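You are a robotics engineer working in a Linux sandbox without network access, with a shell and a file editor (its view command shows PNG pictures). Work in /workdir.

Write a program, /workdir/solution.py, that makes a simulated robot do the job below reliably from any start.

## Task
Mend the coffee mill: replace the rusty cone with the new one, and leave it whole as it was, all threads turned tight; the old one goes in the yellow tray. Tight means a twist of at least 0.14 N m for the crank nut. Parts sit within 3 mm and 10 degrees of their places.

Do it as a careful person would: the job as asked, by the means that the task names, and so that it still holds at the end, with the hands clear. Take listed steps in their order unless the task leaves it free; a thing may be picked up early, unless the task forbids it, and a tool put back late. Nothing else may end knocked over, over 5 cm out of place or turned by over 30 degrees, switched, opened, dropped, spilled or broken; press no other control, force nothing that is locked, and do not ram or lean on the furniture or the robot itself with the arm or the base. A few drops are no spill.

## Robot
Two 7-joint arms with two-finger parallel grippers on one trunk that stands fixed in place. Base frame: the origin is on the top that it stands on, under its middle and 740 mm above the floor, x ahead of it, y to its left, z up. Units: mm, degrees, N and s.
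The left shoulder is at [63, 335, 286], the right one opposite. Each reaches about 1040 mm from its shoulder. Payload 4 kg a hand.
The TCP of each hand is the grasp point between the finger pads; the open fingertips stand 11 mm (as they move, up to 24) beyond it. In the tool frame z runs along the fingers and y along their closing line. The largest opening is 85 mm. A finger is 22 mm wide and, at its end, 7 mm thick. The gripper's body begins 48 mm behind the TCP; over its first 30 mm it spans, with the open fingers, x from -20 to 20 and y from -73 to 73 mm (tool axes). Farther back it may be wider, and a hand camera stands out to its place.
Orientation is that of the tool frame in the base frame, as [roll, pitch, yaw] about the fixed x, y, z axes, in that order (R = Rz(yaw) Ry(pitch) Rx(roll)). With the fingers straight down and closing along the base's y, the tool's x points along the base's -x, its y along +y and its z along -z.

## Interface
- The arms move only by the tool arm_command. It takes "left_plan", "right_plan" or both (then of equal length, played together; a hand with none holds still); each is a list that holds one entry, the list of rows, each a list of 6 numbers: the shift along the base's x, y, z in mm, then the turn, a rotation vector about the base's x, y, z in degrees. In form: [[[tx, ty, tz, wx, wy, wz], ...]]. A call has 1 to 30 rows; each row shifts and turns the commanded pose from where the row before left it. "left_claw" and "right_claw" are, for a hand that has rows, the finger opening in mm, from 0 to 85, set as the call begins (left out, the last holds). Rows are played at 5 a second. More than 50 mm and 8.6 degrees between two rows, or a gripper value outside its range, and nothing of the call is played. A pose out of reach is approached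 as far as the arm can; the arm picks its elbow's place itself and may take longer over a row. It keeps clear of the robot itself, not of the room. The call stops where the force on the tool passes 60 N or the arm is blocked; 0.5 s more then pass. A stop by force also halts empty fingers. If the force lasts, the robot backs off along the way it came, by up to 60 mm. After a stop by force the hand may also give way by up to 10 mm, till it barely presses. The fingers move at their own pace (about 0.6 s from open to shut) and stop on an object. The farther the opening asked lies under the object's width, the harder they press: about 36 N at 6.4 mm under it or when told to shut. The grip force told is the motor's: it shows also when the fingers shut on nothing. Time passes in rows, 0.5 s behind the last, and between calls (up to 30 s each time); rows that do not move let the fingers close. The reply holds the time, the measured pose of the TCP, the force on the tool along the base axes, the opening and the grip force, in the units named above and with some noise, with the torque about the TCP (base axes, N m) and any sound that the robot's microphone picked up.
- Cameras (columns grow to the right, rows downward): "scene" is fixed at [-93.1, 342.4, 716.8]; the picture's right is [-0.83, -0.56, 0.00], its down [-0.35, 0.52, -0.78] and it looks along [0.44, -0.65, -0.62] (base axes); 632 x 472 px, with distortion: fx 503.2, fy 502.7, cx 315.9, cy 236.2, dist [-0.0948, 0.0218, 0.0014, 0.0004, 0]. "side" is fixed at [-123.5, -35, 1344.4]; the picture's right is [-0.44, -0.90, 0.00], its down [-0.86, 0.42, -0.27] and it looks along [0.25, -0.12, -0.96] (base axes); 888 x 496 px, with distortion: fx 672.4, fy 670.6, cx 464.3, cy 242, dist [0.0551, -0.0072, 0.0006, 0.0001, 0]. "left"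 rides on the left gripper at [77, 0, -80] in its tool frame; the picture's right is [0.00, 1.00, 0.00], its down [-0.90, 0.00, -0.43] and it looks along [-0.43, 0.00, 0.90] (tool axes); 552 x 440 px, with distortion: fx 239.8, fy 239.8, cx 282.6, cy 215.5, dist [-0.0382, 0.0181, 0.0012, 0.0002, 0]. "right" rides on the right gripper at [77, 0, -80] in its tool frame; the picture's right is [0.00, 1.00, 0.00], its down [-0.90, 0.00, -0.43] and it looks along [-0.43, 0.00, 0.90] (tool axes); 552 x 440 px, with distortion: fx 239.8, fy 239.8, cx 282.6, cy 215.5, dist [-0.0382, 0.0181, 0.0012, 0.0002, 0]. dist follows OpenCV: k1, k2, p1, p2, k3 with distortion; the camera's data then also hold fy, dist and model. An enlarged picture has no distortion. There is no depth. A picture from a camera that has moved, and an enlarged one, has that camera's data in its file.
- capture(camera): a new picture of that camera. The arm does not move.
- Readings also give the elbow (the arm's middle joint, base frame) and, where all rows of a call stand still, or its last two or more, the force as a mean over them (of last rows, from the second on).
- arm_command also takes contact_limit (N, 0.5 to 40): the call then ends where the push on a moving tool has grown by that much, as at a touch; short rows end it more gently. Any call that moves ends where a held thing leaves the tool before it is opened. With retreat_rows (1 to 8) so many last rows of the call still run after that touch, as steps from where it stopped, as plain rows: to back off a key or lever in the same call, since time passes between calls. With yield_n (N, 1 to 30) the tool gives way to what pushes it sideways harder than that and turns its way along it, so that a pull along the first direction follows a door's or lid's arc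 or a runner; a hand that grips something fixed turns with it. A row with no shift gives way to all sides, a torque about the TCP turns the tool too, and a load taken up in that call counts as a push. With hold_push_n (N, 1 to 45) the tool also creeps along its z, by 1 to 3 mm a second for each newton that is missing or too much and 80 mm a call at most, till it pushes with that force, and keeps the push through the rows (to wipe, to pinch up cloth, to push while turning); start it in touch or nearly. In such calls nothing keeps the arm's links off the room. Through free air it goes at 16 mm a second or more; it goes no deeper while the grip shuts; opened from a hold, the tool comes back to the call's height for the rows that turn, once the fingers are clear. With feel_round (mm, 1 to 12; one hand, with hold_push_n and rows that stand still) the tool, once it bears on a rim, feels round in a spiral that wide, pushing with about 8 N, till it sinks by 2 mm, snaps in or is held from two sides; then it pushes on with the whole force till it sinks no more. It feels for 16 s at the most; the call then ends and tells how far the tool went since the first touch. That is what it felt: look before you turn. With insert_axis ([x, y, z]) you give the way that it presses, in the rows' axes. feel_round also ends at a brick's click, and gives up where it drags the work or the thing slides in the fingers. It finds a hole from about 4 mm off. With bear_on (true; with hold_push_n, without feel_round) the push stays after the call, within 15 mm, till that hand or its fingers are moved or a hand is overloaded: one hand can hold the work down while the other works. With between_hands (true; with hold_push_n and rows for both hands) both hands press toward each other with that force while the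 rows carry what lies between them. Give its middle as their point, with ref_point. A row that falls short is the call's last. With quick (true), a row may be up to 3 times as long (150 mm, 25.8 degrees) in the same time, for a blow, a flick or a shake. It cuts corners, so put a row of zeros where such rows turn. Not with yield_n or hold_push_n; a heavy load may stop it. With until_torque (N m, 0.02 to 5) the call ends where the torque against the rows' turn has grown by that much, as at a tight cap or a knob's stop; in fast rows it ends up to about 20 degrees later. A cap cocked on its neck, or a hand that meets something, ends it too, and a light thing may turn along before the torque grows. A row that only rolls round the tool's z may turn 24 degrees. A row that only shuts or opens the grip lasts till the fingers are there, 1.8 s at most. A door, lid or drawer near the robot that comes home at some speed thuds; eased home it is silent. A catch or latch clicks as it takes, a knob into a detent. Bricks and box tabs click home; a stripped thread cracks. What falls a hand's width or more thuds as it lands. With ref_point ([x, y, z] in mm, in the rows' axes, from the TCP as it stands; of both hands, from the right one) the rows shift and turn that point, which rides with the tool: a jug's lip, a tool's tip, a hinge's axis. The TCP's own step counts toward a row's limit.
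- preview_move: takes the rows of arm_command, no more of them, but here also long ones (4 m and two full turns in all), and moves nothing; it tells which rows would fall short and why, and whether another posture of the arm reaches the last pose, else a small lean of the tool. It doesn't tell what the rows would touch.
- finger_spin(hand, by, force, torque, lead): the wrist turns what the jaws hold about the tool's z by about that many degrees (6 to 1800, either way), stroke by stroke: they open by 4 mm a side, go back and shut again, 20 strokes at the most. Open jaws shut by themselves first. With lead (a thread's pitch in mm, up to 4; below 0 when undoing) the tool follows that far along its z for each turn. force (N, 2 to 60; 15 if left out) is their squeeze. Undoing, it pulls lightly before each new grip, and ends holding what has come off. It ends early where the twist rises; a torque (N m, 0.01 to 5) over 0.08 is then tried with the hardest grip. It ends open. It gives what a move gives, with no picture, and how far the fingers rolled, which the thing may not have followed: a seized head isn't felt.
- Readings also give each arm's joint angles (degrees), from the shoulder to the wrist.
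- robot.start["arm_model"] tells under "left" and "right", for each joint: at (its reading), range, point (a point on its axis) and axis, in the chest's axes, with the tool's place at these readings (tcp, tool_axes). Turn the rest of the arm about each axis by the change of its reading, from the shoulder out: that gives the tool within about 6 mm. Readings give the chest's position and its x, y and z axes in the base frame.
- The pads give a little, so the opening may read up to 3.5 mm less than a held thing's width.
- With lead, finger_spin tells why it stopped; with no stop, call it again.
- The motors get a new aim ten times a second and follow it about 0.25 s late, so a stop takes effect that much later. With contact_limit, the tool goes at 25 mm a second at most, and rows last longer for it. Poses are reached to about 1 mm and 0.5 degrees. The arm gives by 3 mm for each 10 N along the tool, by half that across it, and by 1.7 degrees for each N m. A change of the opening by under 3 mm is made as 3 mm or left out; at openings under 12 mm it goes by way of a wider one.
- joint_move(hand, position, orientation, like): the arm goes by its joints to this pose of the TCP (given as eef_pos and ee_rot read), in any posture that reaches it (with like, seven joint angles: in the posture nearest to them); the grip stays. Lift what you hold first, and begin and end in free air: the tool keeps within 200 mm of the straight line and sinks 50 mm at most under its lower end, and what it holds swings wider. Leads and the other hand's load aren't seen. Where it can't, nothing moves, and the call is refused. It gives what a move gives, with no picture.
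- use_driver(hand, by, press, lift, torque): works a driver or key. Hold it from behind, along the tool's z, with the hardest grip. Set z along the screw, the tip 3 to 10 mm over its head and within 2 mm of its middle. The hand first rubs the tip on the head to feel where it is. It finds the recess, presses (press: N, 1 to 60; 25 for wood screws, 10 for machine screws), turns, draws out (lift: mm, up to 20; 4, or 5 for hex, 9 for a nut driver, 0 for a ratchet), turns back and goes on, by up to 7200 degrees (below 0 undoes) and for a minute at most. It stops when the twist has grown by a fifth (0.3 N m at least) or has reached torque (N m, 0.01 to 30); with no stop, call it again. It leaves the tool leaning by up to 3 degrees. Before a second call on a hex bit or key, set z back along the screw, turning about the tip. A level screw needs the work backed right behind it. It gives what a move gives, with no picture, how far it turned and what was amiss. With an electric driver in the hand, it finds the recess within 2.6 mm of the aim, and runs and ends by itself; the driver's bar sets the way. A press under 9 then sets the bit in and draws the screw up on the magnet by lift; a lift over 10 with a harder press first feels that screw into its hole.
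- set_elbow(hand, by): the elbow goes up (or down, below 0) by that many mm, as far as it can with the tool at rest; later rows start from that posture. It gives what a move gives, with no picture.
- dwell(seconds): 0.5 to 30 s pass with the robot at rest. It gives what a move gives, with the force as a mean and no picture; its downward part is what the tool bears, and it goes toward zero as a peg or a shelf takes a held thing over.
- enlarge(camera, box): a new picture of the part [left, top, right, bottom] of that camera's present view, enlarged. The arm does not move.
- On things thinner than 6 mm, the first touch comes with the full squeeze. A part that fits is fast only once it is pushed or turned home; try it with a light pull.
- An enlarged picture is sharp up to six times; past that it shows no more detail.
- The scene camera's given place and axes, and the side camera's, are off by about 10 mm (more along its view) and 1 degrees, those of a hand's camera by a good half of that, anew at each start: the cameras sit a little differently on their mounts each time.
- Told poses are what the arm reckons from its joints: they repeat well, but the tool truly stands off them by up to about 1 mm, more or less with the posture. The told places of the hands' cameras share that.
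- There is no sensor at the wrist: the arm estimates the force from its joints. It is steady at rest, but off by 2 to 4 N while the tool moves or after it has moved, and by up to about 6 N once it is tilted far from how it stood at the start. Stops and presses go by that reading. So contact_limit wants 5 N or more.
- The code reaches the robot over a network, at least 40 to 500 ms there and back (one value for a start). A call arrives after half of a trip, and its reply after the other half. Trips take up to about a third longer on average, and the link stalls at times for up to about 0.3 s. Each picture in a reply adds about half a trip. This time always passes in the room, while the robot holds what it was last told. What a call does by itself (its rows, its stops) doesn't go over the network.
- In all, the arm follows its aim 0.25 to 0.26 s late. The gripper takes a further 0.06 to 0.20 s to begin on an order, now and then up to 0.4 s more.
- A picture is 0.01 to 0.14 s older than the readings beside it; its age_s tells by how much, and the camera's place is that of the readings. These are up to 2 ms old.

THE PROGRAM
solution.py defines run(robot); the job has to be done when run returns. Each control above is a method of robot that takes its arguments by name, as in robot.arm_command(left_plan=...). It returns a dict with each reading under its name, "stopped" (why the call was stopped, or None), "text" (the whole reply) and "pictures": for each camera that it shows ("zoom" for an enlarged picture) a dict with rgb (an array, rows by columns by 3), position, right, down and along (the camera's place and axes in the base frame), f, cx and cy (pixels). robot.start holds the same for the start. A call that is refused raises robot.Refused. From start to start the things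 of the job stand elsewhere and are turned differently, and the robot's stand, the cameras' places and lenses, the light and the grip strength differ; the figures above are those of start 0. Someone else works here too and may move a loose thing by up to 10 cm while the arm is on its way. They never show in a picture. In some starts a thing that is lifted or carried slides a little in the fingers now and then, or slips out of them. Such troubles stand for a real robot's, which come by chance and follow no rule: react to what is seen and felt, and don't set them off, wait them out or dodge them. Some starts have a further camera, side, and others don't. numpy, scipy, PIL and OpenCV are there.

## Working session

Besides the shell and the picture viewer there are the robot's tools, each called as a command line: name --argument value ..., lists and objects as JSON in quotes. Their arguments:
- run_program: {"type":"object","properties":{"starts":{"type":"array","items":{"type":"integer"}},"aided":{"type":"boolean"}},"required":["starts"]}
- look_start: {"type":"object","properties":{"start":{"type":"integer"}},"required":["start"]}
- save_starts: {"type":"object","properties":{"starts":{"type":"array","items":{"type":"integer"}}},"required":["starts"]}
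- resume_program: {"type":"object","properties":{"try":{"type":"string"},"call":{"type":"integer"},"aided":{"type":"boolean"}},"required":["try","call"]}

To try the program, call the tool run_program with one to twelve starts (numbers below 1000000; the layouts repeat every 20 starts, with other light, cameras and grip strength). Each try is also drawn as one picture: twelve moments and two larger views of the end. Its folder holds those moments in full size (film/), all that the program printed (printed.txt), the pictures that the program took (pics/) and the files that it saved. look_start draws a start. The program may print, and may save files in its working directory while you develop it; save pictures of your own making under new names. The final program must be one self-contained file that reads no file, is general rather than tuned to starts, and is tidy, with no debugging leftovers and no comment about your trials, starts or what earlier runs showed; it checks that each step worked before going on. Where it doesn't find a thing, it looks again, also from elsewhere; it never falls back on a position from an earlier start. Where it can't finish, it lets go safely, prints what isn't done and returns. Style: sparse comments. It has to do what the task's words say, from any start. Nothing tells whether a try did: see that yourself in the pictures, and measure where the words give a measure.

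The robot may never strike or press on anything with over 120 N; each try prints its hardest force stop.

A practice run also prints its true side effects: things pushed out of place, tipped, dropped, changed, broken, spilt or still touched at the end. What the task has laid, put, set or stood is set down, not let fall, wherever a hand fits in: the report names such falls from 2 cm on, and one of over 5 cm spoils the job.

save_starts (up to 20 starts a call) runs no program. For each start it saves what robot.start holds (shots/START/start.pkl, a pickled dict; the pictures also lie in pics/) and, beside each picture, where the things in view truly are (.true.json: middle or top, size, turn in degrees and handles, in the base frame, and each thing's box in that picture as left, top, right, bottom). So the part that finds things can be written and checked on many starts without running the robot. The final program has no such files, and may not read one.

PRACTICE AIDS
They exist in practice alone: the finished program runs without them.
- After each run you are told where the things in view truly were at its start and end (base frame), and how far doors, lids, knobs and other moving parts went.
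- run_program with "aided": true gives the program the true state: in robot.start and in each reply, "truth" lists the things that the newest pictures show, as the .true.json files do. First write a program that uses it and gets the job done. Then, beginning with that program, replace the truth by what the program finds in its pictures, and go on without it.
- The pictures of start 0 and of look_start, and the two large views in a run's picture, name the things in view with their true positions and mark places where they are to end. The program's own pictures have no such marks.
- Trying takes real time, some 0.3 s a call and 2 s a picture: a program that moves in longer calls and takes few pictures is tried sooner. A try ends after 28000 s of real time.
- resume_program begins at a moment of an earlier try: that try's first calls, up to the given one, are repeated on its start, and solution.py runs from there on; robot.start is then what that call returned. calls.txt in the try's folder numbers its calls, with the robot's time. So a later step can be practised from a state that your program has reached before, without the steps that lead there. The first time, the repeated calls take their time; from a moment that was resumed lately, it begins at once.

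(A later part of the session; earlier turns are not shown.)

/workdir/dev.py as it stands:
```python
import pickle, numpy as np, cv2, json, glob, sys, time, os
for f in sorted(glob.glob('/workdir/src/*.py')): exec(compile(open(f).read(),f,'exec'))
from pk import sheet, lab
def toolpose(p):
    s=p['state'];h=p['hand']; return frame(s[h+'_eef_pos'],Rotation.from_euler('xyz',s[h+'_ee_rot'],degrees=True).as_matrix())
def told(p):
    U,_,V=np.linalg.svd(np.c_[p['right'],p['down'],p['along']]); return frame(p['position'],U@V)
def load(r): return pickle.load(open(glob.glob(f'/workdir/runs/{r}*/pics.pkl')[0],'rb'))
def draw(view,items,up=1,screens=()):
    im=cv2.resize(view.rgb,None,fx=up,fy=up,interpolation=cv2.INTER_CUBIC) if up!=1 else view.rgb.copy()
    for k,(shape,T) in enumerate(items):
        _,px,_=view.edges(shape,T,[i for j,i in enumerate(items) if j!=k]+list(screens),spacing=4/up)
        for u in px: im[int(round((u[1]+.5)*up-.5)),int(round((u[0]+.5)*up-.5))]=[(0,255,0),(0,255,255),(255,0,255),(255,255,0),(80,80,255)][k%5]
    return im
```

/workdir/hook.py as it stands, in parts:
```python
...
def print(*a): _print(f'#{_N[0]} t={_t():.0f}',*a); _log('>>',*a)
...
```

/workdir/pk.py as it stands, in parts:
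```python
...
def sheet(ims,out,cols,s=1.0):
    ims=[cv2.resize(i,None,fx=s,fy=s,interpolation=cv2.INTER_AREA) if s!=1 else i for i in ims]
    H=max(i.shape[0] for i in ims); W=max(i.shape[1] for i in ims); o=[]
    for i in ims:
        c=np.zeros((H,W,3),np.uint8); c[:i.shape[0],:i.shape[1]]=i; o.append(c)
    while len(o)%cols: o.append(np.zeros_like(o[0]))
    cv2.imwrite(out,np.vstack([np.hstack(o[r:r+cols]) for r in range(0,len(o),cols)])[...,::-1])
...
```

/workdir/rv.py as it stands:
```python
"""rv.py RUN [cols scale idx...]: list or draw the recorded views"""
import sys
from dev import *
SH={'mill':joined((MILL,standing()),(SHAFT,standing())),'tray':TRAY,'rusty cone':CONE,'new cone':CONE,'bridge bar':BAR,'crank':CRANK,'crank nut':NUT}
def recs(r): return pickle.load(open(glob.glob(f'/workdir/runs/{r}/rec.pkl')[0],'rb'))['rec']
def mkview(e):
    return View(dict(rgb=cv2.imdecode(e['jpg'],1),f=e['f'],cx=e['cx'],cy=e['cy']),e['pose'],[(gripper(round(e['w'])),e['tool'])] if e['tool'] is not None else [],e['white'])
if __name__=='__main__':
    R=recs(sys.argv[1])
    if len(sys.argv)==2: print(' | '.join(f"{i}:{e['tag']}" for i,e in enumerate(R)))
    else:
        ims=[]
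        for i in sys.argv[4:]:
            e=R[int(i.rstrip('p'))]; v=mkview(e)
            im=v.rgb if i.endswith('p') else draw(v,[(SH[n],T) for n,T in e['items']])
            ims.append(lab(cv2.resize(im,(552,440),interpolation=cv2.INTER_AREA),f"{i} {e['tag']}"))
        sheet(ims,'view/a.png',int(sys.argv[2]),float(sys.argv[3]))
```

View /workdir/view/a.png

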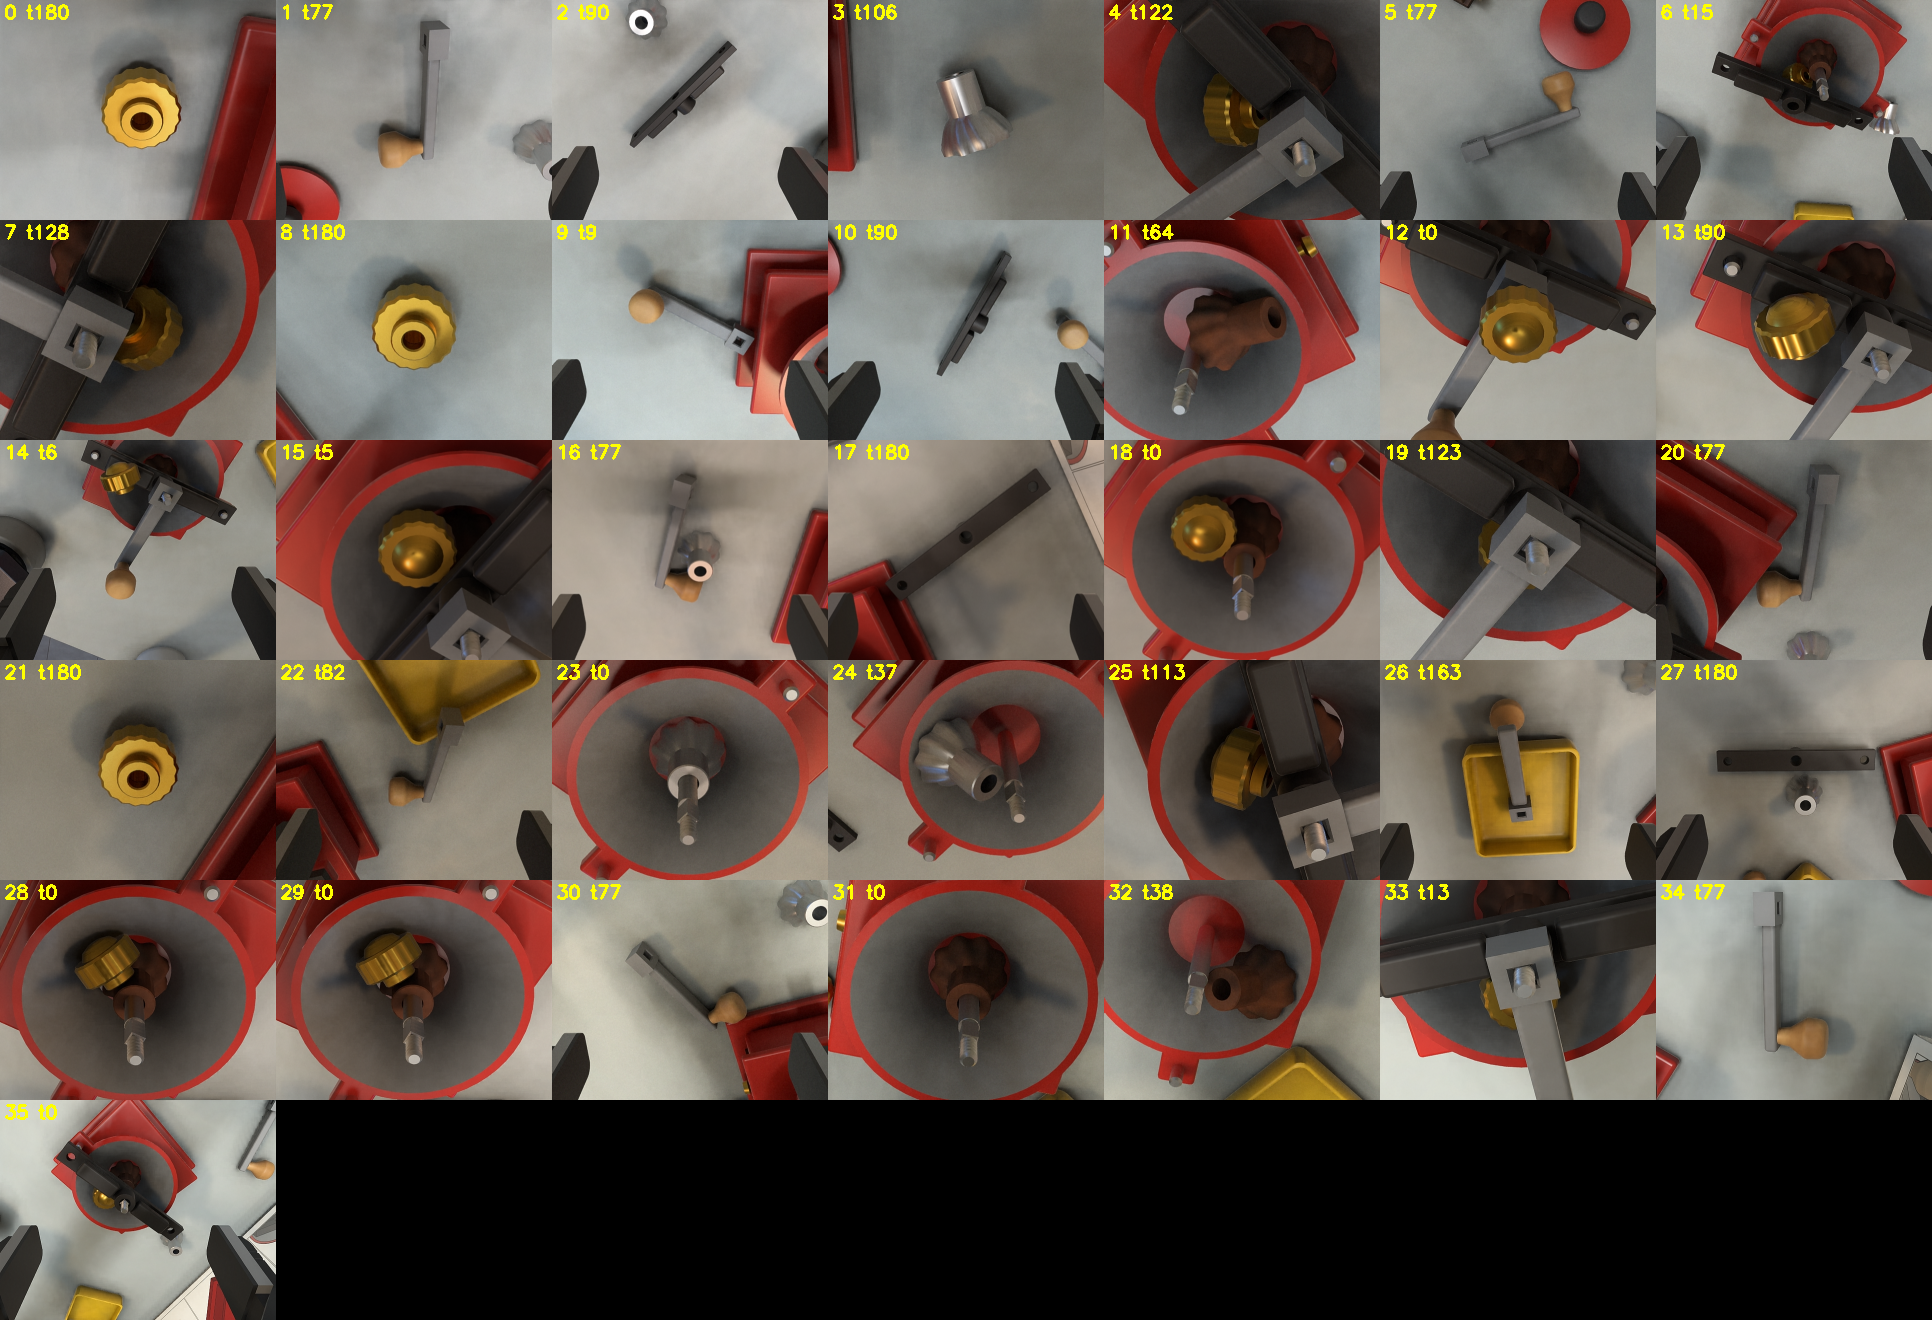

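```bash
cd /workdir; python - <<'E'
from rv import *
D=pickle.load(open('drops_all.pkl','rb'))
ims=[]
for i,k in ((3,1),(3,3),(11,3),(24,3),(32,3),(32,5),(13,3),(28,3)):
    im=cv2.imdecode(D[i]['views'][k]['jpg'],1); h,w=im.shape[:2]
    ims.append(lab(cv2.resize(im[h//5:-h//5,w//4:-w//4],(400,384)),f"{i}"))
sheet(ims,'view/a.png',4,1.0); print(im.shape)
E
```

```text
(443, 552, 3)
```

View /workdir/view/a.png

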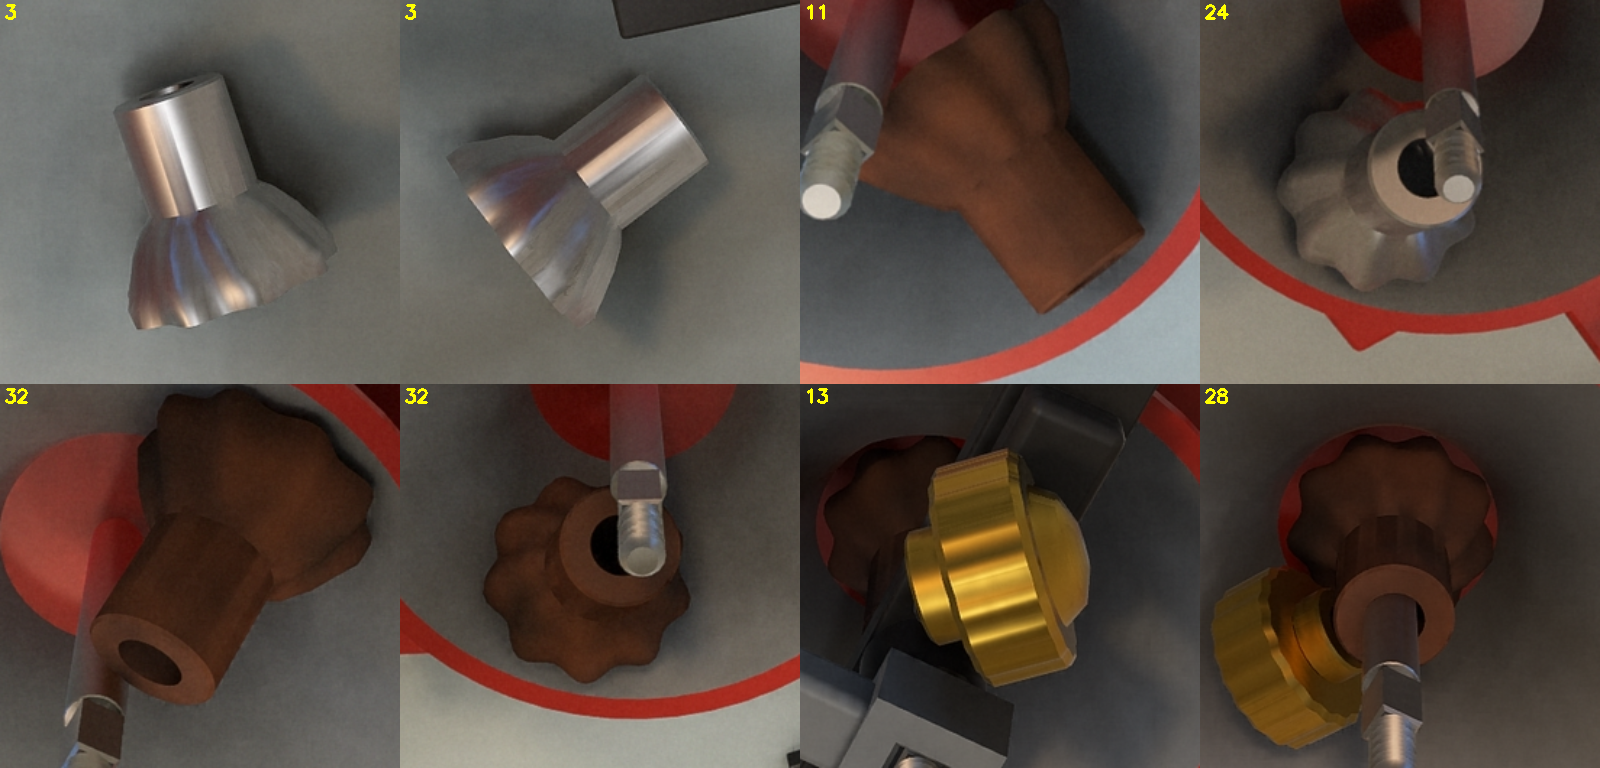

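```bash
cd /workdir; ls; wc -l src/*.py; cat mk.sh; cat src/a_geom.py src/b_models.py
```

```text
dd.py
dev.py
drops_all.pkl
e1.py
e10.py
e2.py
e3.py
e4.py
e5.py
e6.py
e7.py
e8.py
e9.py
ed.py
g1.py
g2.py
g3.py
g4.py
g5.py
geo.py
hook.py
hook_drop.py
lib0.py
mk.sh
pics
pk.py
runs
rv.py
shots
showlog.py
solution.py
src
src_015
start0
t1.py
t2.py
t3.py
t4.py
t5.py
t6.py
t7.py
t8.py
tools.py
view
  193 src/a_geom.py
  116 src/b_models.py
  249 src/c_vision.py
   99 src/d_room.py
  219 src/e_arm.py
  627 src/f_job.py
 1503 total
#!/bin/bash
cd /workdir; cat src/*.py > solution.py; [ "$1" = final ] || cat hook.py >> solution.py; python -c "import ast;ast.parse(open('solution.py').read())" && wc -l solution.py
"""Mend the coffee mill: take it apart, swap the cone, and build it up again.

Things are found by fitting edge models of them to the hand cameras' pictures.
A pose is a 4 x 4 matrix. The tool's yaw is the way that its camera side points.
"""
from functools import lru_cache

import cv2
import numpy as np
from scipy import ndimage
from scipy.spatial import ConvexHull
from scipy.spatial.transform import Rotation

X, Y, Z = np.eye(3)


# ---------------------------------------------------------------- geometry

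def wrap(angle, period=360.0):
    return (angle + period / 2) % period - period / 2


def unit(v):
    return v / np.maximum(np.linalg.norm(v, axis=-1, keepdims=True), 1e-9)


def turn(vector):
    return Rotation.from_rotvec(vector, degrees=True).as_matrix()


def rotvec(R):
    return Rotation.from_matrix(R[:3, :3]).as_rotvec(degrees=True)


def frame(position=(0, 0, 0), R=np.eye(3)):
    T = np.eye(4)
    T[:3, :3], T[:3, 3] = R, position
    return T


def inverse(T):
    return frame(-T[:3, :3].T @ T[:3, 3], T[:3, :3].T)


def apply(T, points):
    return np.asarray(points, float) @ T[:3, :3].T + T[:3, 3]


def swept(poses, points):
    """The points at each of many poses."""
    return points @ poses[:, :3, :3].transpose(0, 2, 1) + poses[:, None, :3, 3]


def shifted(T, by):
    return frame(T[:3, 3] + by, T[:3, :3])


def standing(x=0.0, y=0.0, z=0.0, yaw=0.0):
    return frame((x, y, z), turn(Z * yaw))


def grid(*axes):
    return np.stack(np.meshgrid(*axes, indexing="ij"), -1).reshape(-1, len(axes)).astype(float)


def span(reach, step):
    return np.arange(-np.ceil(reach / step), np.ceil(reach / step) + 0.5) * step


def bearing(v):
    return float(np.degrees(np.arctan2(v[1], v[0])))


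def heading(angle):
    return turn(Z * angle)[:, 0]


def between(a, b):
    """The least turn from direction a to direction b, as a rotation vector."""
    axis = np.cross(a, b)
    return unit(axis) * np.degrees(np.arctan2(np.linalg.norm(axis), np.dot(a, b)))


def lean(T):
    return float(np.degrees(np.arccos(np.clip(T[2, 2], -1, 1))))


def apart(A, B):
    return float(np.linalg.norm(A[:3, 3] - B[:3, 3]))


def ring(radius, z, x=0.0, y=0.0, n=32):
    a = np.arange(n) * 2 * np.pi / n
    return np.c_[x + radius * np.cos(a), y + radius * np.sin(a), np.full(n, float(z))]


def square(half_x, half_y, z, x=0.0, y=0.0):
    return np.array([[x + i * half_x, y + j * half_y, z] for i, j in ((1, 1), (-1, 1), (-1, -1), (1, -1))], float)


def block(half_x, half_y, z0, z1, x=0.0, y=0.0):
    return np.vstack([square(half_x, half_y, z0, x, y), square(half_x, half_y, z1, x, y)])


def lathe(profile, x=0.0, y=0.0, n=32):
    return np.vstack([ring(r, z, x, y, n) for r, z in profile])


class Shape:
    """Convex solids (smooth ones show only their outline) and closed marks on upper or lower faces."""

    def __init__(self, solids=(), smooth=(), marks=(), under=(), blind=()):
        self.pieces = solids, smooth, marks, under, blind
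        corners, edges, self.planes, self.boxes = [], [], [], []
        count = 0
        for points, kind in [(p, 2) for p in solids] + [(p, 1) for p in smooth] + [(p, 0) for p in blind]:
            hull = ConvexHull(points)
            self.planes.append(np.unique(hull.equations.round(4), axis=0))
            self.boxes.append((hull.min_bound, hull.max_bound))
            for i, (simplex, others) in enumerate(zip(hull.simplices, hull.neighbors)):
                for k, j in enumerate(others):
                    m, n = hull.equations[i, :3], hull.equations[j, :3]
                    if kind and j > i and m @ n < 0.99999:
                        edges.append([*(np.delete(simplex, k) + count), *m, *n, kind == 2 and m @ n < 0.8])
            corners.append(points)
            count += len(points)
        self.bulk = np.vstack(corners) if corners else np.zeros((0, 3))
        for points, normal in [(p, Z) for p in marks] + [(p, -Z) for p in under]:
            n = len(points)
            edges += [[count + i, count + (i + 1) % n, *normal, *normal, True] for i in range(n)]
            corners.append(points)
            count += n
        edges = np.array(edges, float).reshape(-1, 9)
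        self.corners = np.vstack(corners)
        self.ends = edges[:, :2].astype(int)
        self.normals = edges[:, 2:5], edges[:, 5:8]
        self.sharp = edges[:, 8] > 0
        low, high = self.corners.min(0), self.corners.max(0)
        self.middle, self.radius = (low + high) / 2, np.linalg.norm(high - low) / 2

    def outline(self, eye, step):
        """Points, about `step` mm apart, of the edges that face the eye, with the edges' directions."""
        a, b = self.corners[self.ends[:, 0]], self.corners[self.ends[:, 1]]
        one, two = (((eye - a) * n).sum(1) > 0 for n in self.normals)
        shown = np.flatnonzero((one != two) | (self.sharp & one & two))
        length = np.linalg.norm(b[shown] - a[shown], axis=1)
        end = np.cumsum(length)
        at = np.arange(step / 2, end[-1] if len(end) else 0, step)
        i = np.searchsorted(end, at)
        edge, part = shown[i], 1 - (end[i] - at) / length[i]
        along = b[edge] - a[edge]
        return a[edge] + part[:, None] * along, unit(along), edge, part

    def hides(self, points, eye, margin=-0.2):
        hidden = np.zeros(len(points), bool)
        for planes in self.planes:
            depth = points @ planes[:, :3].T + planes[:, 3] - margin
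            slope = (eye - points) @ planes[:, :3].T
            t = -depth / np.where(np.abs(slope) < 1e-9, 1e-9, slope)
            enter = np.where(slope < 0, t, 0).max(1, initial=0)
            leave = np.where(slope >= 0, t, 1).min(1, initial=1)
            hidden |= enter < leave
        return hidden

    def holds(self, points, margin=0.0):
        inside = np.zeros(len(points), bool)
        for planes, (low, high) in zip(self.planes, self.boxes):
            near = np.flatnonzero(((points > low - margin) & (points < high + margin)).all(1))
            inside[near] |= (points[near] @ planes[:, :3].T + planes[:, 3] < margin).all(1)
        return inside


def pieces(shape, T=np.eye(4)):
    solids, smooth, _, _, blind = shape.pieces
    return [apply(T, points) for points in [*solids, *smooth, *blind]]


def speckle(solids, step):
    """Points about `step` mm apart that stand for these convex solids."""
    points = []
    for corners in solids:
        for a, b, c in corners[ConvexHull(corners).simplices]:
            n = int(max(np.linalg.norm(b - a), np.linalg.norm(c - a), np.linalg.norm(c - b)) / step) + 1
            parts = grid(np.arange(n + 1), np.arange(n + 1)) / n
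            points.append(a + parts[parts.sum(1) < 1.001] @ [b - a, c - a])
    points = np.vstack(points)
    points = points[np.argsort(-np.linalg.norm(points - points.mean(0), axis=1))]
    return points[np.unique((points / step).round(), axis=0, return_index=True)[1]]


def joined(*items):
    """One shape from upright (shape, pose) pairs."""
    return Shape(*([apply(T, piece) for shape, T in items for piece in shape.pieces[kind]] for kind in range(5)))


# ---------------------------------------------------------------- the things, in mm

def lobed(outer, inner, z, lobes):
    points = ring(1, z, n=8 * lobes)
    points[:, :2] *= (inner + (outer - inner) * np.cos(np.arange(8 * lobes) * np.pi / 8) ** 2)[:, None]
    return points


def rounded(half_x, half_y, radius, z):
    return np.vstack([ring(radius, z, x, y, 16)[np.arange(4 * k, 4 * k + 5) % 16]
                      for k, (x, y, _) in enumerate(square(half_x - radius, half_y - radius, 0))])


SIDES = (1, -1)
RIM, SHAFT_TOP, PIN_X, KNOB_X, TRAY_FLOOR = 84.0, 125.0, 58.4, 76.3, 4.0
NUT_TIGHT, NUT_LOOSE, PITCH = 114.3, 121.0, 1.0

MILL = Shape(
    [block(65, 65, 0, 6.5), block(57.3, 57.3, 43, 50.5)]
    + [block(7.6, 8.7, 76.5, RIM, k * 58.7) for k in SIDES]
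    + [lathe([(3, RIM), (3, 93.3), (2.3, 94.5)], k * PIN_X, n=16) for k in SIDES],
    marks=[ring(51.4, RIM, n=64), ring(47.4, RIM, n=64)],
    blind=[block(52, 52, 6.5, 43)]
    + [np.array([heading(a + b) * r + Z * z for b in (0, 22.5) for r, z in ((19.2, 50), (22, 50), (48.4, 83.5), (51, 83.5))])
       for a in np.arange(16) * 22.5])
SHAFT = Shape([lathe([(4, 50), (4, 102.2)], n=16), block(2.95, 2.95, 102.2, 112.7),
               lathe([(3, 112.7), (3, 123.5), (2, SHAFT_TOP)], n=16)])
CONE = Shape(
    [lathe([(8.9, 14.5), (8.9, 33)])],
    marks=[ring(4.55, 33), lobed(18, 15.7, 1.4, 9)], under=[ring(4.55, 0), lobed(18, 15.7, 0, 9)],
    blind=[lathe([(15.2, 0.3), (8.6, 14.5)])])
BAR = Shape(
    [block(67, 9, 0, 6.2), lathe([(8.9, 6.2), (8.9, 17.8)])] + [block(18.4, 6.9, 6.2, 11.6, k * 29.4) for k in SIDES],
    marks=[ring(4.75, 17.8)] + [ring(3.6, 6.2, k * PIN_X) for k in SIDES],
    under=[ring(4.75, 0)] + [ring(3.6, 0, k * PIN_X) for k in SIDES])
CRANK = Shape(
    [block(9, 9, 0, 12), block(38.2, 5.9, 4, 10, 46.5)],
    smooth=[lathe([(5.5, 19), (11.6, 27), (12.4, 31), (12.2, 35), (11, 38), (7, 39.8)], KNOB_X, n=24),
            lathe([(4.8, 10), (4.8, 19)], KNOB_X, n=16)],
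    marks=[square(4.1, 4.1, 12)], under=[square(4.1, 4.1, 0)])
NUT = Shape(
    [lathe([(13, 4.8), (13, 15.8)])],
    smooth=[lathe([(8.9, 15.8), (7.4, 18), (5.2, 19.8), (2, 20.9)], n=24), lathe([(7, 0), (7, 4.8)], n=24)],
    marks=[ring(9, 15.9)], under=[ring(3.2, 0)])
TRAY = Shape([np.vstack([rounded(49.8, 42.4, 8, z) for z in (0, 22)])], marks=[rounded(47.3, 39.9, 6, 22)])
TRAY_WALLS = Shape(blind=[block(48, 41, 0, 2)] + [block(1.3, 42, 0, 22, k * 48.5) for k in SIDES]
                   + [block(49, 1.3, 0, 22, 0, k * 41.1) for k in SIDES])


class Thing:
    """A loose thing. `colour` bounds the layers of a View at the points `tinted`, against the table's."""

    def __init__(self, name, shape, period, tinted, colour, body=None):
        self.name, self.shape, self.body, self.period = name, shape, body or shape, period
        self.round = period < 180
        self.tinted, self.colour = tinted, np.array(colour, float).T
        self.pose = None

    def alike(self, A, B, shift=10, angle=25):
        """Whether two poses are nearly the same, for all that the thing's shape can tell."""
        spin = 0 if self.round else wrap(bearing((inverse(A) @ B)[:, 0]), self.period)
        return (np.linalg.norm(apply(A, self.shape.middle) - apply(B, self.shape.middle)) < shift
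                and lean(inverse(A) @ B) < angle and abs(spin) < angle)


class Part(Thing):
    """A part of the mill. The pads take it, `width` apart, at the height `grip` on its axis."""

    def __init__(self, name, shape, period, tinted, colour, seat, grip, width):
        super().__init__(name, shape, period, tinted, colour)
        self.seat, self.grip, self.width = seat, grip, width
        self.opening = round(width + 15)
        self.points = speckle(pieces(shape), 7)


def yaws(thing, step):
    return np.linspace(0, thing.period, int(np.ceil(thing.period / step)), endpoint=False) if thing.period else [0.0]


CAMERA = frame((77, 0, -80), turn(-Y * 25.5) @ turn(Z * 90))


def fingertip(opening):
    """How far the fingers reach beyond the TCP."""
    return np.sqrt(57.15 ** 2 - (opening / 2 - 7) ** 2) - 34


def pads(opening):
    tip, face = fingertip(opening), 0.5085 * opening
    rubber = [(11.1, tip - 36.3)] + [(6.9 + 4.2 * np.cos(a), tip - 4.2 + 4.2 * np.sin(a)) for a in np.arange(4) * np.pi / 6]
    return Shape([block(11.1, 2.6, tip - 37, tip - 2.6, 0, k * (face + 4.1)) for k in SIDES],
                 smooth=[np.array([(j * x, k * (face + y), z) for x, z in rubber for j in SIDES for y in (0, 1.5)])
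                         for k in SIDES],
                 blind=[block(13, 8, tip - 67, tip - 37.5, 0, k * (face + 12)) for k in SIDES])


@lru_cache(maxsize=None)
def gripper(opening):
    """The room that the fingers and the palm take up, in the tool's frame."""
    tip, face = fingertip(opening), opening / 2
    links = [(11.3, [(face, tip), (face + 7.3, tip), (face + 13.5, tip - 9), (face + 15, tip - 37), (face, tip - 37)]),
             (14, [(face + 2, tip - 38), (face + 14, tip - 33), (face + 32, tip - 52), (face + 24, tip - 64)]),
             (20, [(face + 1, tip - 40), (face + 13, tip - 38), (face + 15, tip - 48), (21, -90), (6, -84)]),
             (15, [(face + 18, tip - 52), (face + 32, tip - 46), (63 + 0.15 * opening, -72), (45, -92)])]
    return Shape(blind=[np.array([(j * x, k * y, z) for y, z in side for j in SIDES]) for x, side in links for k in SIDES]
                 + [block(24, 20, -79, -48), lathe([(34, -56), (39, -79)], n=12)])


@lru_cache(maxsize=None)
def hand_points(opening):
    """Points of the whole hand, with its camera, for keeping it clear of things."""
    fingers = pieces(gripper(opening))
    rest = [lathe([(45, -80), (48, -350)], n=10), block(26, 46, -112, -68, 70)]
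    return np.vstack([speckle([fingers[0], fingers[1]], 6), speckle(fingers[2:] + rest, 20)])
```

```bash
cd /workdir; cat src/c_vision.py src/d_room.py
```

```text
# ---------------------------------------------------------------- fitting shapes to pictures

class View:
    """An undistorted picture, the pose of its camera, and what is known to stand in the way."""

    def __init__(self, picture, pose, screens=(), white=0.0):
        self.rgb = np.ascontiguousarray(picture["rgb"])
        self.pose, self.screens, self.white = pose, list(screens), white
        self.f, self.centre = picture["f"], np.array([picture["cx"], picture["cy"]])
        self.size = np.array(self.rgb.shape[1::-1])
        r, g, b = np.moveaxis(np.log(cv2.GaussianBlur(self.rgb.astype(np.float32), (0, 0), 0.8) + 12), 2, 0)
        self.layers = np.dstack([(r + g + b) / 3, 0.8 * (r - g), 0.6 * (g - b)])
        steps = np.linalg.norm(self.layers[:, 2:] - self.layers[:, :-2], axis=2) / 2
        self.faint = 0.008 + 3 * float(np.median(steps))
        self.fields = {}

    @property
    def eye(self):
        return self.pose[:3, 3]

    def project(self, points):
        local = (points - self.eye) @ self.pose[:3, :3]
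        return local[..., :2] / np.maximum(local[..., 2:], 1.0) * self.f + self.centre

    def covers(self, pixels, border=2):
        return ((pixels >= border) & (pixels <= self.size - 1 - border)).all(-1)

    def ray(self, pixels):
        flat = (np.asarray(pixels, float) - self.centre) / self.f
        return np.concatenate([flat, np.ones_like(flat[..., :1])], -1) @ self.pose[:3, :3].T

    def on_level(self, pixels, z):
        ray = self.ray(pixels)
        return self.eye + ray * ((z - self.eye[2]) / np.minimum(ray[..., 2:], -1e-3))

    def scale(self, point):
        """Pixels for each mm at that point."""
        return self.f / max((point - self.eye) @ self.pose[:3, 2], 20.0)

    def pick(self, image, points):
        """The image's values at these points, and zero outside it."""
        pixels = self.project(points).round().astype(int)
        inside = pixels.clip(0, self.size - 1)
        return image[inside[..., 1], inside[..., 0]] * self.covers(pixels, 0)

    def coloured(self, thing):
        return cv2.inRange(self.layers, *(thing.colour + self.white)) > 0

    def stencil(self, pieces, grow=0):
        """The pixels that these convex sets of points cover."""
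        image = np.zeros(self.rgb.shape[:2], np.uint8)
        for points in pieces:
            cv2.fillConvexPoly(image, cv2.convexHull(self.project(points).clip(-2e4, 2e4).round().astype(np.int32)), 1)
        return cv2.dilate(image, np.ones((2 * grow + 1,) * 2, np.uint8)) > 0

    def screened(self, points, screens=(), margin=0.6):
        hidden = np.zeros(len(points), bool)
        for shape, T in [*self.screens, *screens]:
            back = inverse(T)
            hidden |= shape.hides(apply(back, points), apply(back, self.eye), margin)
        return hidden

    def edges(self, shape, T, screens=(), spacing=5.0, border=3):
        """Edge points of the shape that this view should show: place, direction, pixel, normal."""
        eye, middle = apply(inverse(T), self.eye), apply(T, shape.middle)
        if not self.covers(self.project(middle), border - 1.5 * shape.radius * self.scale(middle)):
            return np.zeros((0, 3)), np.zeros((0, 2)), np.zeros((0, 2))
        step = max(spacing / self.scale(middle), 0.3)
        local, along, edge, part = shape.outline(eye, step)
        points = apply(T, local)
        pixels = self.project(points)
        keep = np.flatnonzero(self.covers(pixels, border))
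        keep = keep[~shape.hides(local[keep], eye)]
        keep = keep[~self.screened(points[keep], screens)]
        run = self.project(apply(T, local[keep] + 0.1 * along[keep])) - pixels[keep]
        return local[keep], pixels[keep], unit(run)[:, ::-1] * [1, -1]

    def field(self, blur):
        """The picture's edges as vectors at twice their angle, spread over `blur` pixels."""
        if 0 not in self.fields:
            gx, gy = (cv2.Sobel(self.layers, cv2.CV_32F, i, 1 - i) / 8 for i in (1, 0))
            doubled = np.dstack([(gx * gx - gy * gy).sum(2), 2 * (gx * gy).sum(2)])
            power = np.linalg.norm(doubled, axis=2)
            angle = np.arctan2(doubled[..., 1], doubled[..., 0]) / 2
            v, u = np.indices(power.shape, dtype=np.float32)
            ahead, behind = (cv2.remap(power, u + k * np.cos(angle), v + k * np.sin(angle), cv2.INTER_LINEAR)
                             for k in SIDES)
            self.fields[0] = doubled * (((power >= ahead) & (power >= behind)) / (power + self.faint ** 2))[..., None]
        blur = 1.4 ** round(np.log(max(blur, 1.0)) / np.log(1.4))
        if blur not in self.fields:
            soft = cv2.GaussianBlur(self.fields[0], (0, 0), blur) * 2.5 * blur
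            soft[[0, -1]], soft[:, [0, -1]] = 0, 0
            self.fields[blur] = soft / np.maximum(np.linalg.norm(soft, axis=2, keepdims=True), 1)
        return self.fields[blur]

    def profiles(self, pixels, normals, offsets):
        """Contrast across each edge point, at evenly spaced offsets along its normal."""
        gap = offsets[1] - offsets[0]
        reach = np.r_[offsets[0] - gap, offsets, offsets[-1] + gap]
        total = 0
        for side in (-1.5, 0, 1.5):
            start = pixels + side * normals[:, ::-1] * [1, -1]
            at = (start[:, None] + reach[:, None] * normals[:, None]).astype(np.float32)
            total = total + cv2.remap(self.layers, at, None, cv2.INTER_LINEAR, borderMode=cv2.BORDER_REPLICATE)
        return np.linalg.norm(total[:, 2:] - total[:, :-2], axis=2) / (6 * gap)

    def peaks(self, pixels, normals, reach):
        """Where edges cross each normal, and how clear (0 to 1) each is."""
        offsets = np.arange(-np.ceil(reach) - 1, np.ceil(reach) + 1.5)
        contrast = self.profiles(pixels, normals, offsets)
        before, here, after = contrast[:, :-2], contrast[:, 1:-1], contrast[:, 2:]
        fine = 0.5 * (before - after) / np.minimum(before - 2 * here + after, -1e-9)
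        clear = here ** 2 / (here ** 2 + self.faint ** 2) * (0.6 + 0.4 * here / (here + 0.1))
        return offsets[1:-1] + fine.clip(-0.5, 0.5), clear * ((here >= before) & (here > after))


def nudge(T, step, pivot):
    """T after a shift and a turn about the pivot, both in the axes of the frame `pivot`."""
    return pivot @ frame(step[:3], turn(step[3:])) @ inverse(pivot) @ T


def slopes(view, points, normals, pivot):
    """How far each edge point moves along its normal for each of nudge's six numbers."""
    R = view.pose[:3, :3]
    local = (points - view.eye) @ R
    depth = local[:, 2:]
    push = np.c_[normals, -(normals * local[:, :2]).sum(1, keepdims=True) / depth] * view.f / depth
    push = push @ R.T @ pivot[:3, :3]
    return np.c_[push, np.cross(apply(inverse(pivot), points), push) * np.pi / 180]


def attraction(at, clear, offset, width):
    """The mean place of the edges near each offset, and how much to trust it."""
    pull = clear * np.exp(-0.5 * ((at - offset[:, None]) / width) ** 2)
    total = pull.sum(1)
    return (pull * at).sum(1) / (total + 1e-9), total / (total + 0.25)


def agreement(views, shape, T, screens=(), slack=0.35):
    """The share of the shape's edges that the pictures bear out, and their length in mm."""
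    hits, length = [np.zeros(0)], 0.0
    for view in views:
        local, pixels, normals = view.edges(shape, T, screens)
        if len(local):
            scale = view.scale(apply(T, shape.middle))
            width = max(0.9, slack * scale)
            at, clear = view.peaks(pixels, normals, 2 * width)
            hits.append((clear * np.exp(-0.5 * (at / width) ** 2)).max(1))
            length = max(length, len(local) * max(5.0 / scale, 0.3))
    hits = np.concatenate(hits)
    return (float(hits.sum() / (len(hits) + 3)), length)


def scan(view, shape, T, shifts, blur, screens=()):
    """How well the shape's edges meet the picture's when T is moved by each shift; `blur` is in mm."""
    scale = view.scale(apply(T, shape.middle))
    local, _, normals = view.edges(shape, T, screens, spacing=max(2.0, blur * scale), border=-60)
    doubled = np.c_[normals[:, 0] ** 2 - normals[:, 1] ** 2, 2 * normals[:, 0] * normals[:, 1]]
    pixels = view.project(apply(T, local) + shifts[:, None]).round().clip(0, view.size - 1).astype(int)
    whole = len(shape.outline(apply(inverse(T), view.eye), max(2.0 / scale, blur))[0])
    found = view.field(blur * scale)[pixels[..., 1], pixels[..., 0]]
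    return np.einsum("nmk,mk->n", found, doubled) / max(len(local), 0.4 * whole)


def adjust(sights, T, spread, reach, axes=np.eye(3), pivot=(0, 0, 0), mount_spread=(0,) * 6):
    """Refine T, and the camera's place on its mount, from (view, shape, screens, fixed pose or None) sights."""
    spread = np.maximum(np.r_[spread, mount_spread].astype(float), 1e-4)
    moved, mount = np.zeros(12), np.eye(4)
    for stage_reach in (reach, min(reach / 2.5, 1.5), 0.5):
        found = []
        for view, shape, screens, fixed in sights:
            pose = T if fixed is None else fixed
            local, pixels, normals = view.edges(shape, pose, screens)
            if len(local):
                wide = np.clip(stage_reach * view.scale(apply(pose, shape.middle)), 2.0, 45.0)
                found.append((view, fixed, local, pixels, normals, wide, *view.peaks(pixels, normals, 1.6 * wide)))
        for narrow in (0.7, 0.7, 0.55, 0.45, 0.35, 0.3, 0.25, 0.25):
            about = frame(apply(T, pivot), axes[:3, :3])
            stiffness, force = np.diag(spread ** -2), -moved * spread ** -2
            for view, fixed, local, pixels, normals, wide, at, clear in found:
                points = apply(T if fixed is None else fixed, local)
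                offset = ((view.project(points) - pixels) * normals).sum(1)
                width = max(wide * narrow, 0.8)
                goal, trust = attraction(at, clear, offset, width)
                J = np.c_[slopes(view, points, normals, about) * (fixed is None),
                          -slopes(view, points, normals, view.pose)]
                weight = 0.15 * trust / width ** 2
                stiffness += (J.T * weight) @ J
                force += J.T @ (weight * (goal - offset))
            step = np.linalg.solve(stiffness, force)
            T, moved = nudge(T, step[:6], about), moved + step
            if any(mount_spread):
                change = frame(step[6:9], turn(step[9:]))
                mount = mount @ change
                for view in {sight[0] for sight in sights}:
                    view.pose = view.pose @ change
    return T, mount


def fit(views, shape, T, spread, reach=3.0, screens=(), axes=np.eye(3), pivot=(0, 0, 0)):
    """Refine T. `spread` is how far each of its six numbers is expected to be off, in `axes`."""
    return adjust([(view, shape, screens, None) for view in views], T, spread, reach, axes, pivot)[0]


def stitch(tiles, whole, zoom=2):
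    """One sharp picture from enlarged parts of a view, each brought to the exposure of the whole."""
    size = tuple(zoom * np.array(whole["rgb"].shape[1::-1]))
    f, cx, cy = zoom * whole["f"], zoom * whole["cx"], zoom * whole["cy"]
    rgb = None
    for tile in [whole, *tiles]:
        k = f / tile["f"]
        warp = np.array([[k, 0, cx - k * tile["cx"]], [0, k, cy - k * tile["cy"]]])
        laid = cv2.warpAffine(np.dstack([tile["rgb"], np.ones_like(tile["rgb"][..., 0])]).astype(np.float32), warp, size)
        if rgb is None:
            rgb = laid[..., :3]
        inside = laid[..., 3] > 0.99
        rgb[inside] = laid[inside, :3] * np.median((rgb[inside] + 1) / (laid[inside, :3] + 1))
    return {"rgb": rgb.clip(0, 255).astype(np.uint8), "f": f, "cx": cx, "cy": cy}


def colour_share(view, thing, T, screens=()):
    points = apply(T, thing.tinted)
    shown = view.covers(view.project(points)) & ~view.screened(points, screens)
    return (view.pick(view.coloured(thing), points[shown]).sum() + 0.5) / (shown.sum() + 1)


def spot(view, thing, cells, rests, blur, bare, screens=(), count=4):
    """The likeliest poses of a thing that rests, in one of the given ways, on one of the cells amid bare table."""
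    mask = view.coloured(thing)
    middles = cells + Z * thing.shape.middle[2]
    away = view.pick(cv2.distanceTransform(np.uint8(~mask), cv2.DIST_L2, 3) + 1e-3, middles)
    cells, found = cells[(away > 0) & (away < 1.5 * thing.shape.radius * view.scale(middles.mean(0)))], []
    for rest in rests:
        kept = cells[view.pick(mask, apply(rest, thing.tinted) + cells[:, None]).mean(1) > 0.45]
        patches = np.floor(kept[:, :2] / 70) @ [1000, 1]
        for patch in np.unique(patches):
            places = kept[patches == patch]
            middle = places.mean(0)
            score = scan(view, thing.shape, shifted(rest, middle), places - middle, blur, screens)
            T = shifted(rest, places[score.argmax()])
            around = ring(1.3 * thing.shape.radius + 8, 0, *apply(T, thing.shape.middle)[:2])
            found.append((score.max() * (0.5 + min(view.pick(bare, around).mean(), 0.5)), T))
    best = []
    for _, T in sorted(found, key=lambda item: -item[0]):
        if len(best) < count and not any(thing.alike(T, other) for other in best):
            best.append(T)
    return best


# ---------------------------------------------------------------- free space

HOME = 275.0  # an arm swings freely with its wrist this near to its base


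def table_colour(view):
    plain = cv2.blur(np.linalg.norm(view.layers - cv2.blur(view.layers, (7, 7)), axis=2), (7, 7)) < view.faint / 2
    points = grid(np.arange(120, 420, 5), np.arange(-250, 250, 5), [0])
    u, v = view.project(points[view.pick(plain, points)]).round().astype(int).T
    return np.median(view.layers[v, u], 0)


def bare_table(view, hidden):
    """The pixels that show nothing but the table top."""
    zoom = max(view.f / 240, 1.0)
    soft = cv2.GaussianBlur(view.layers, (0, 0), 0.8 * zoom) - view.white
    gx, gy = (cv2.Sobel(soft, cv2.CV_32F, i, 1 - i) * zoom / 8 for i in (1, 0))
    plain = (np.sqrt((gx * gx + gy * gy).sum(2)) < 0.03) & (np.hypot(soft[..., 1], soft[..., 2]) < 0.045)
    plain &= (np.abs(soft[..., 0]) < 0.9) & ~hidden
    labels, _ = ndimage.label(ndimage.binary_opening(plain, iterations=round(2 * zoom)))
    areas = np.bincount(labels.ravel())
    areas[0] = 0
    return (areas > 0.25 * areas.max())[labels]


class Room:
    """For each cell of the table, a height above which the pictures have shown it to be free."""
    STEP, LEVELS, UNSEEN = 6.0, (0, 15, 30, 50, 75, 100, 140, 200), 290.0
    CORNER, CELLS = np.array([-240.0, -780.0]), (190, 260)

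    def __init__(self, homes):
        self.cells = grid(*(c + self.STEP * np.arange(n) for c, n in zip(self.CORNER, self.CELLS)), [0])
        self.height = np.full(self.CELLS, self.UNSEEN)
        self.home = np.any([self.disc(centre, HOME + 110) for centre in homes], 0)
        self.update()

    def disc(self, centre, radius):
        return np.linalg.norm(self.cells[:, :2] - centre[:2], axis=1).reshape(self.CELLS) < radius

    def update(self):
        self.tall, self.wide = (ndimage.grey_dilation(self.height, size=size) for size in (2, 7))
        indoors = np.zeros(self.CELLS, np.uint8)
        cv2.fillConvexPoly(indoors, cv2.convexHull(cv2.findNonZero(np.uint8(self.home | (self.height == 0)))), 1)
        self.outside = ndimage.distance_transform_edt(indoors == 0) * self.STEP

    def carve(self, view, free):
        for z in self.LEVELS:
            seen = view.pick(free, self.cells + Z * z).reshape(self.CELLS)
            self.height[seen] = np.minimum(self.height[seen], z)
        self.update()

    def block(self, centre, radius, height):
        inside = self.disc(centre, radius)
        self.height[inside] = np.maximum(self.height[inside], height)
        self.update()

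    def index(self, points):
        cell = ((points[..., :2] - self.CORNER) / self.STEP).round().astype(int).clip(0, np.subtract(self.CELLS, 1))
        return cell[..., 0], cell[..., 1]

    def skyline(self, known):
        """The heights, with those of the known things."""
        height = np.zeros(self.CELLS, np.float32)
        for points in sorted((p for item in known for p in pieces(*item)), key=lambda p: p[:, 2].max()):
            cv2.fillConvexPoly(height, cv2.convexHull(np.int32(np.c_[self.index(points)[::-1]])), points[:, 2].max())
        return np.maximum(height, self.height)

    def gaps(self, known):
        """How far each cell lies from anything but bare table."""
        return ndimage.distance_transform_edt(self.skyline(known) <= 0) * self.STEP

    def arch(self, poses, points, known, margin):
        """The poses, raised in one arch just so far that the points clear everything by the margin."""
        roof = ndimage.grey_dilation(self.skyline(known), size=2 * round(margin / self.STEP) + 1).clip(20) + margin
        world = swept(poses, points)
        z = poses[:, 2, 3] + (roof[self.index(world)] - world[..., 2]).max(1).clip(0)
        arched = poses.copy()
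        arched[:, 2, 3] = np.minimum(np.maximum.accumulate(z), np.maximum.accumulate(z[::-1])[::-1])
        return arched

    def trespass(self, poses, points):
        """For each pose, how far the points go out to where a wall may be."""
        return self.outside[self.index(swept(poses, points))].max(1)

    def crowding(self, poses, points, known):
        """For each pose, how many of the points would touch something, and how many would come near."""
        world = swept(poses, points).reshape(-1, 3)
        cell = self.index(world)
        touch = world[:, 2] < self.tall[cell] - 0.5
        near = (world[:, 2] < self.wide[cell] + 10) & (self.wide[cell] > 0)
        for shape, T in known:
            close = np.flatnonzero(np.linalg.norm(world - apply(T, shape.middle), axis=1) < shape.radius + 12)
            local = apply(inverse(T), world[close])
            around = shape.holds(local, 10)
            near[close[around]] = True
            touch[close[around]] |= shape.holds(local[around], 1.5)
        return touch.reshape(len(poses), -1).sum(1), near.reshape(len(poses), -1).sum(1)
```

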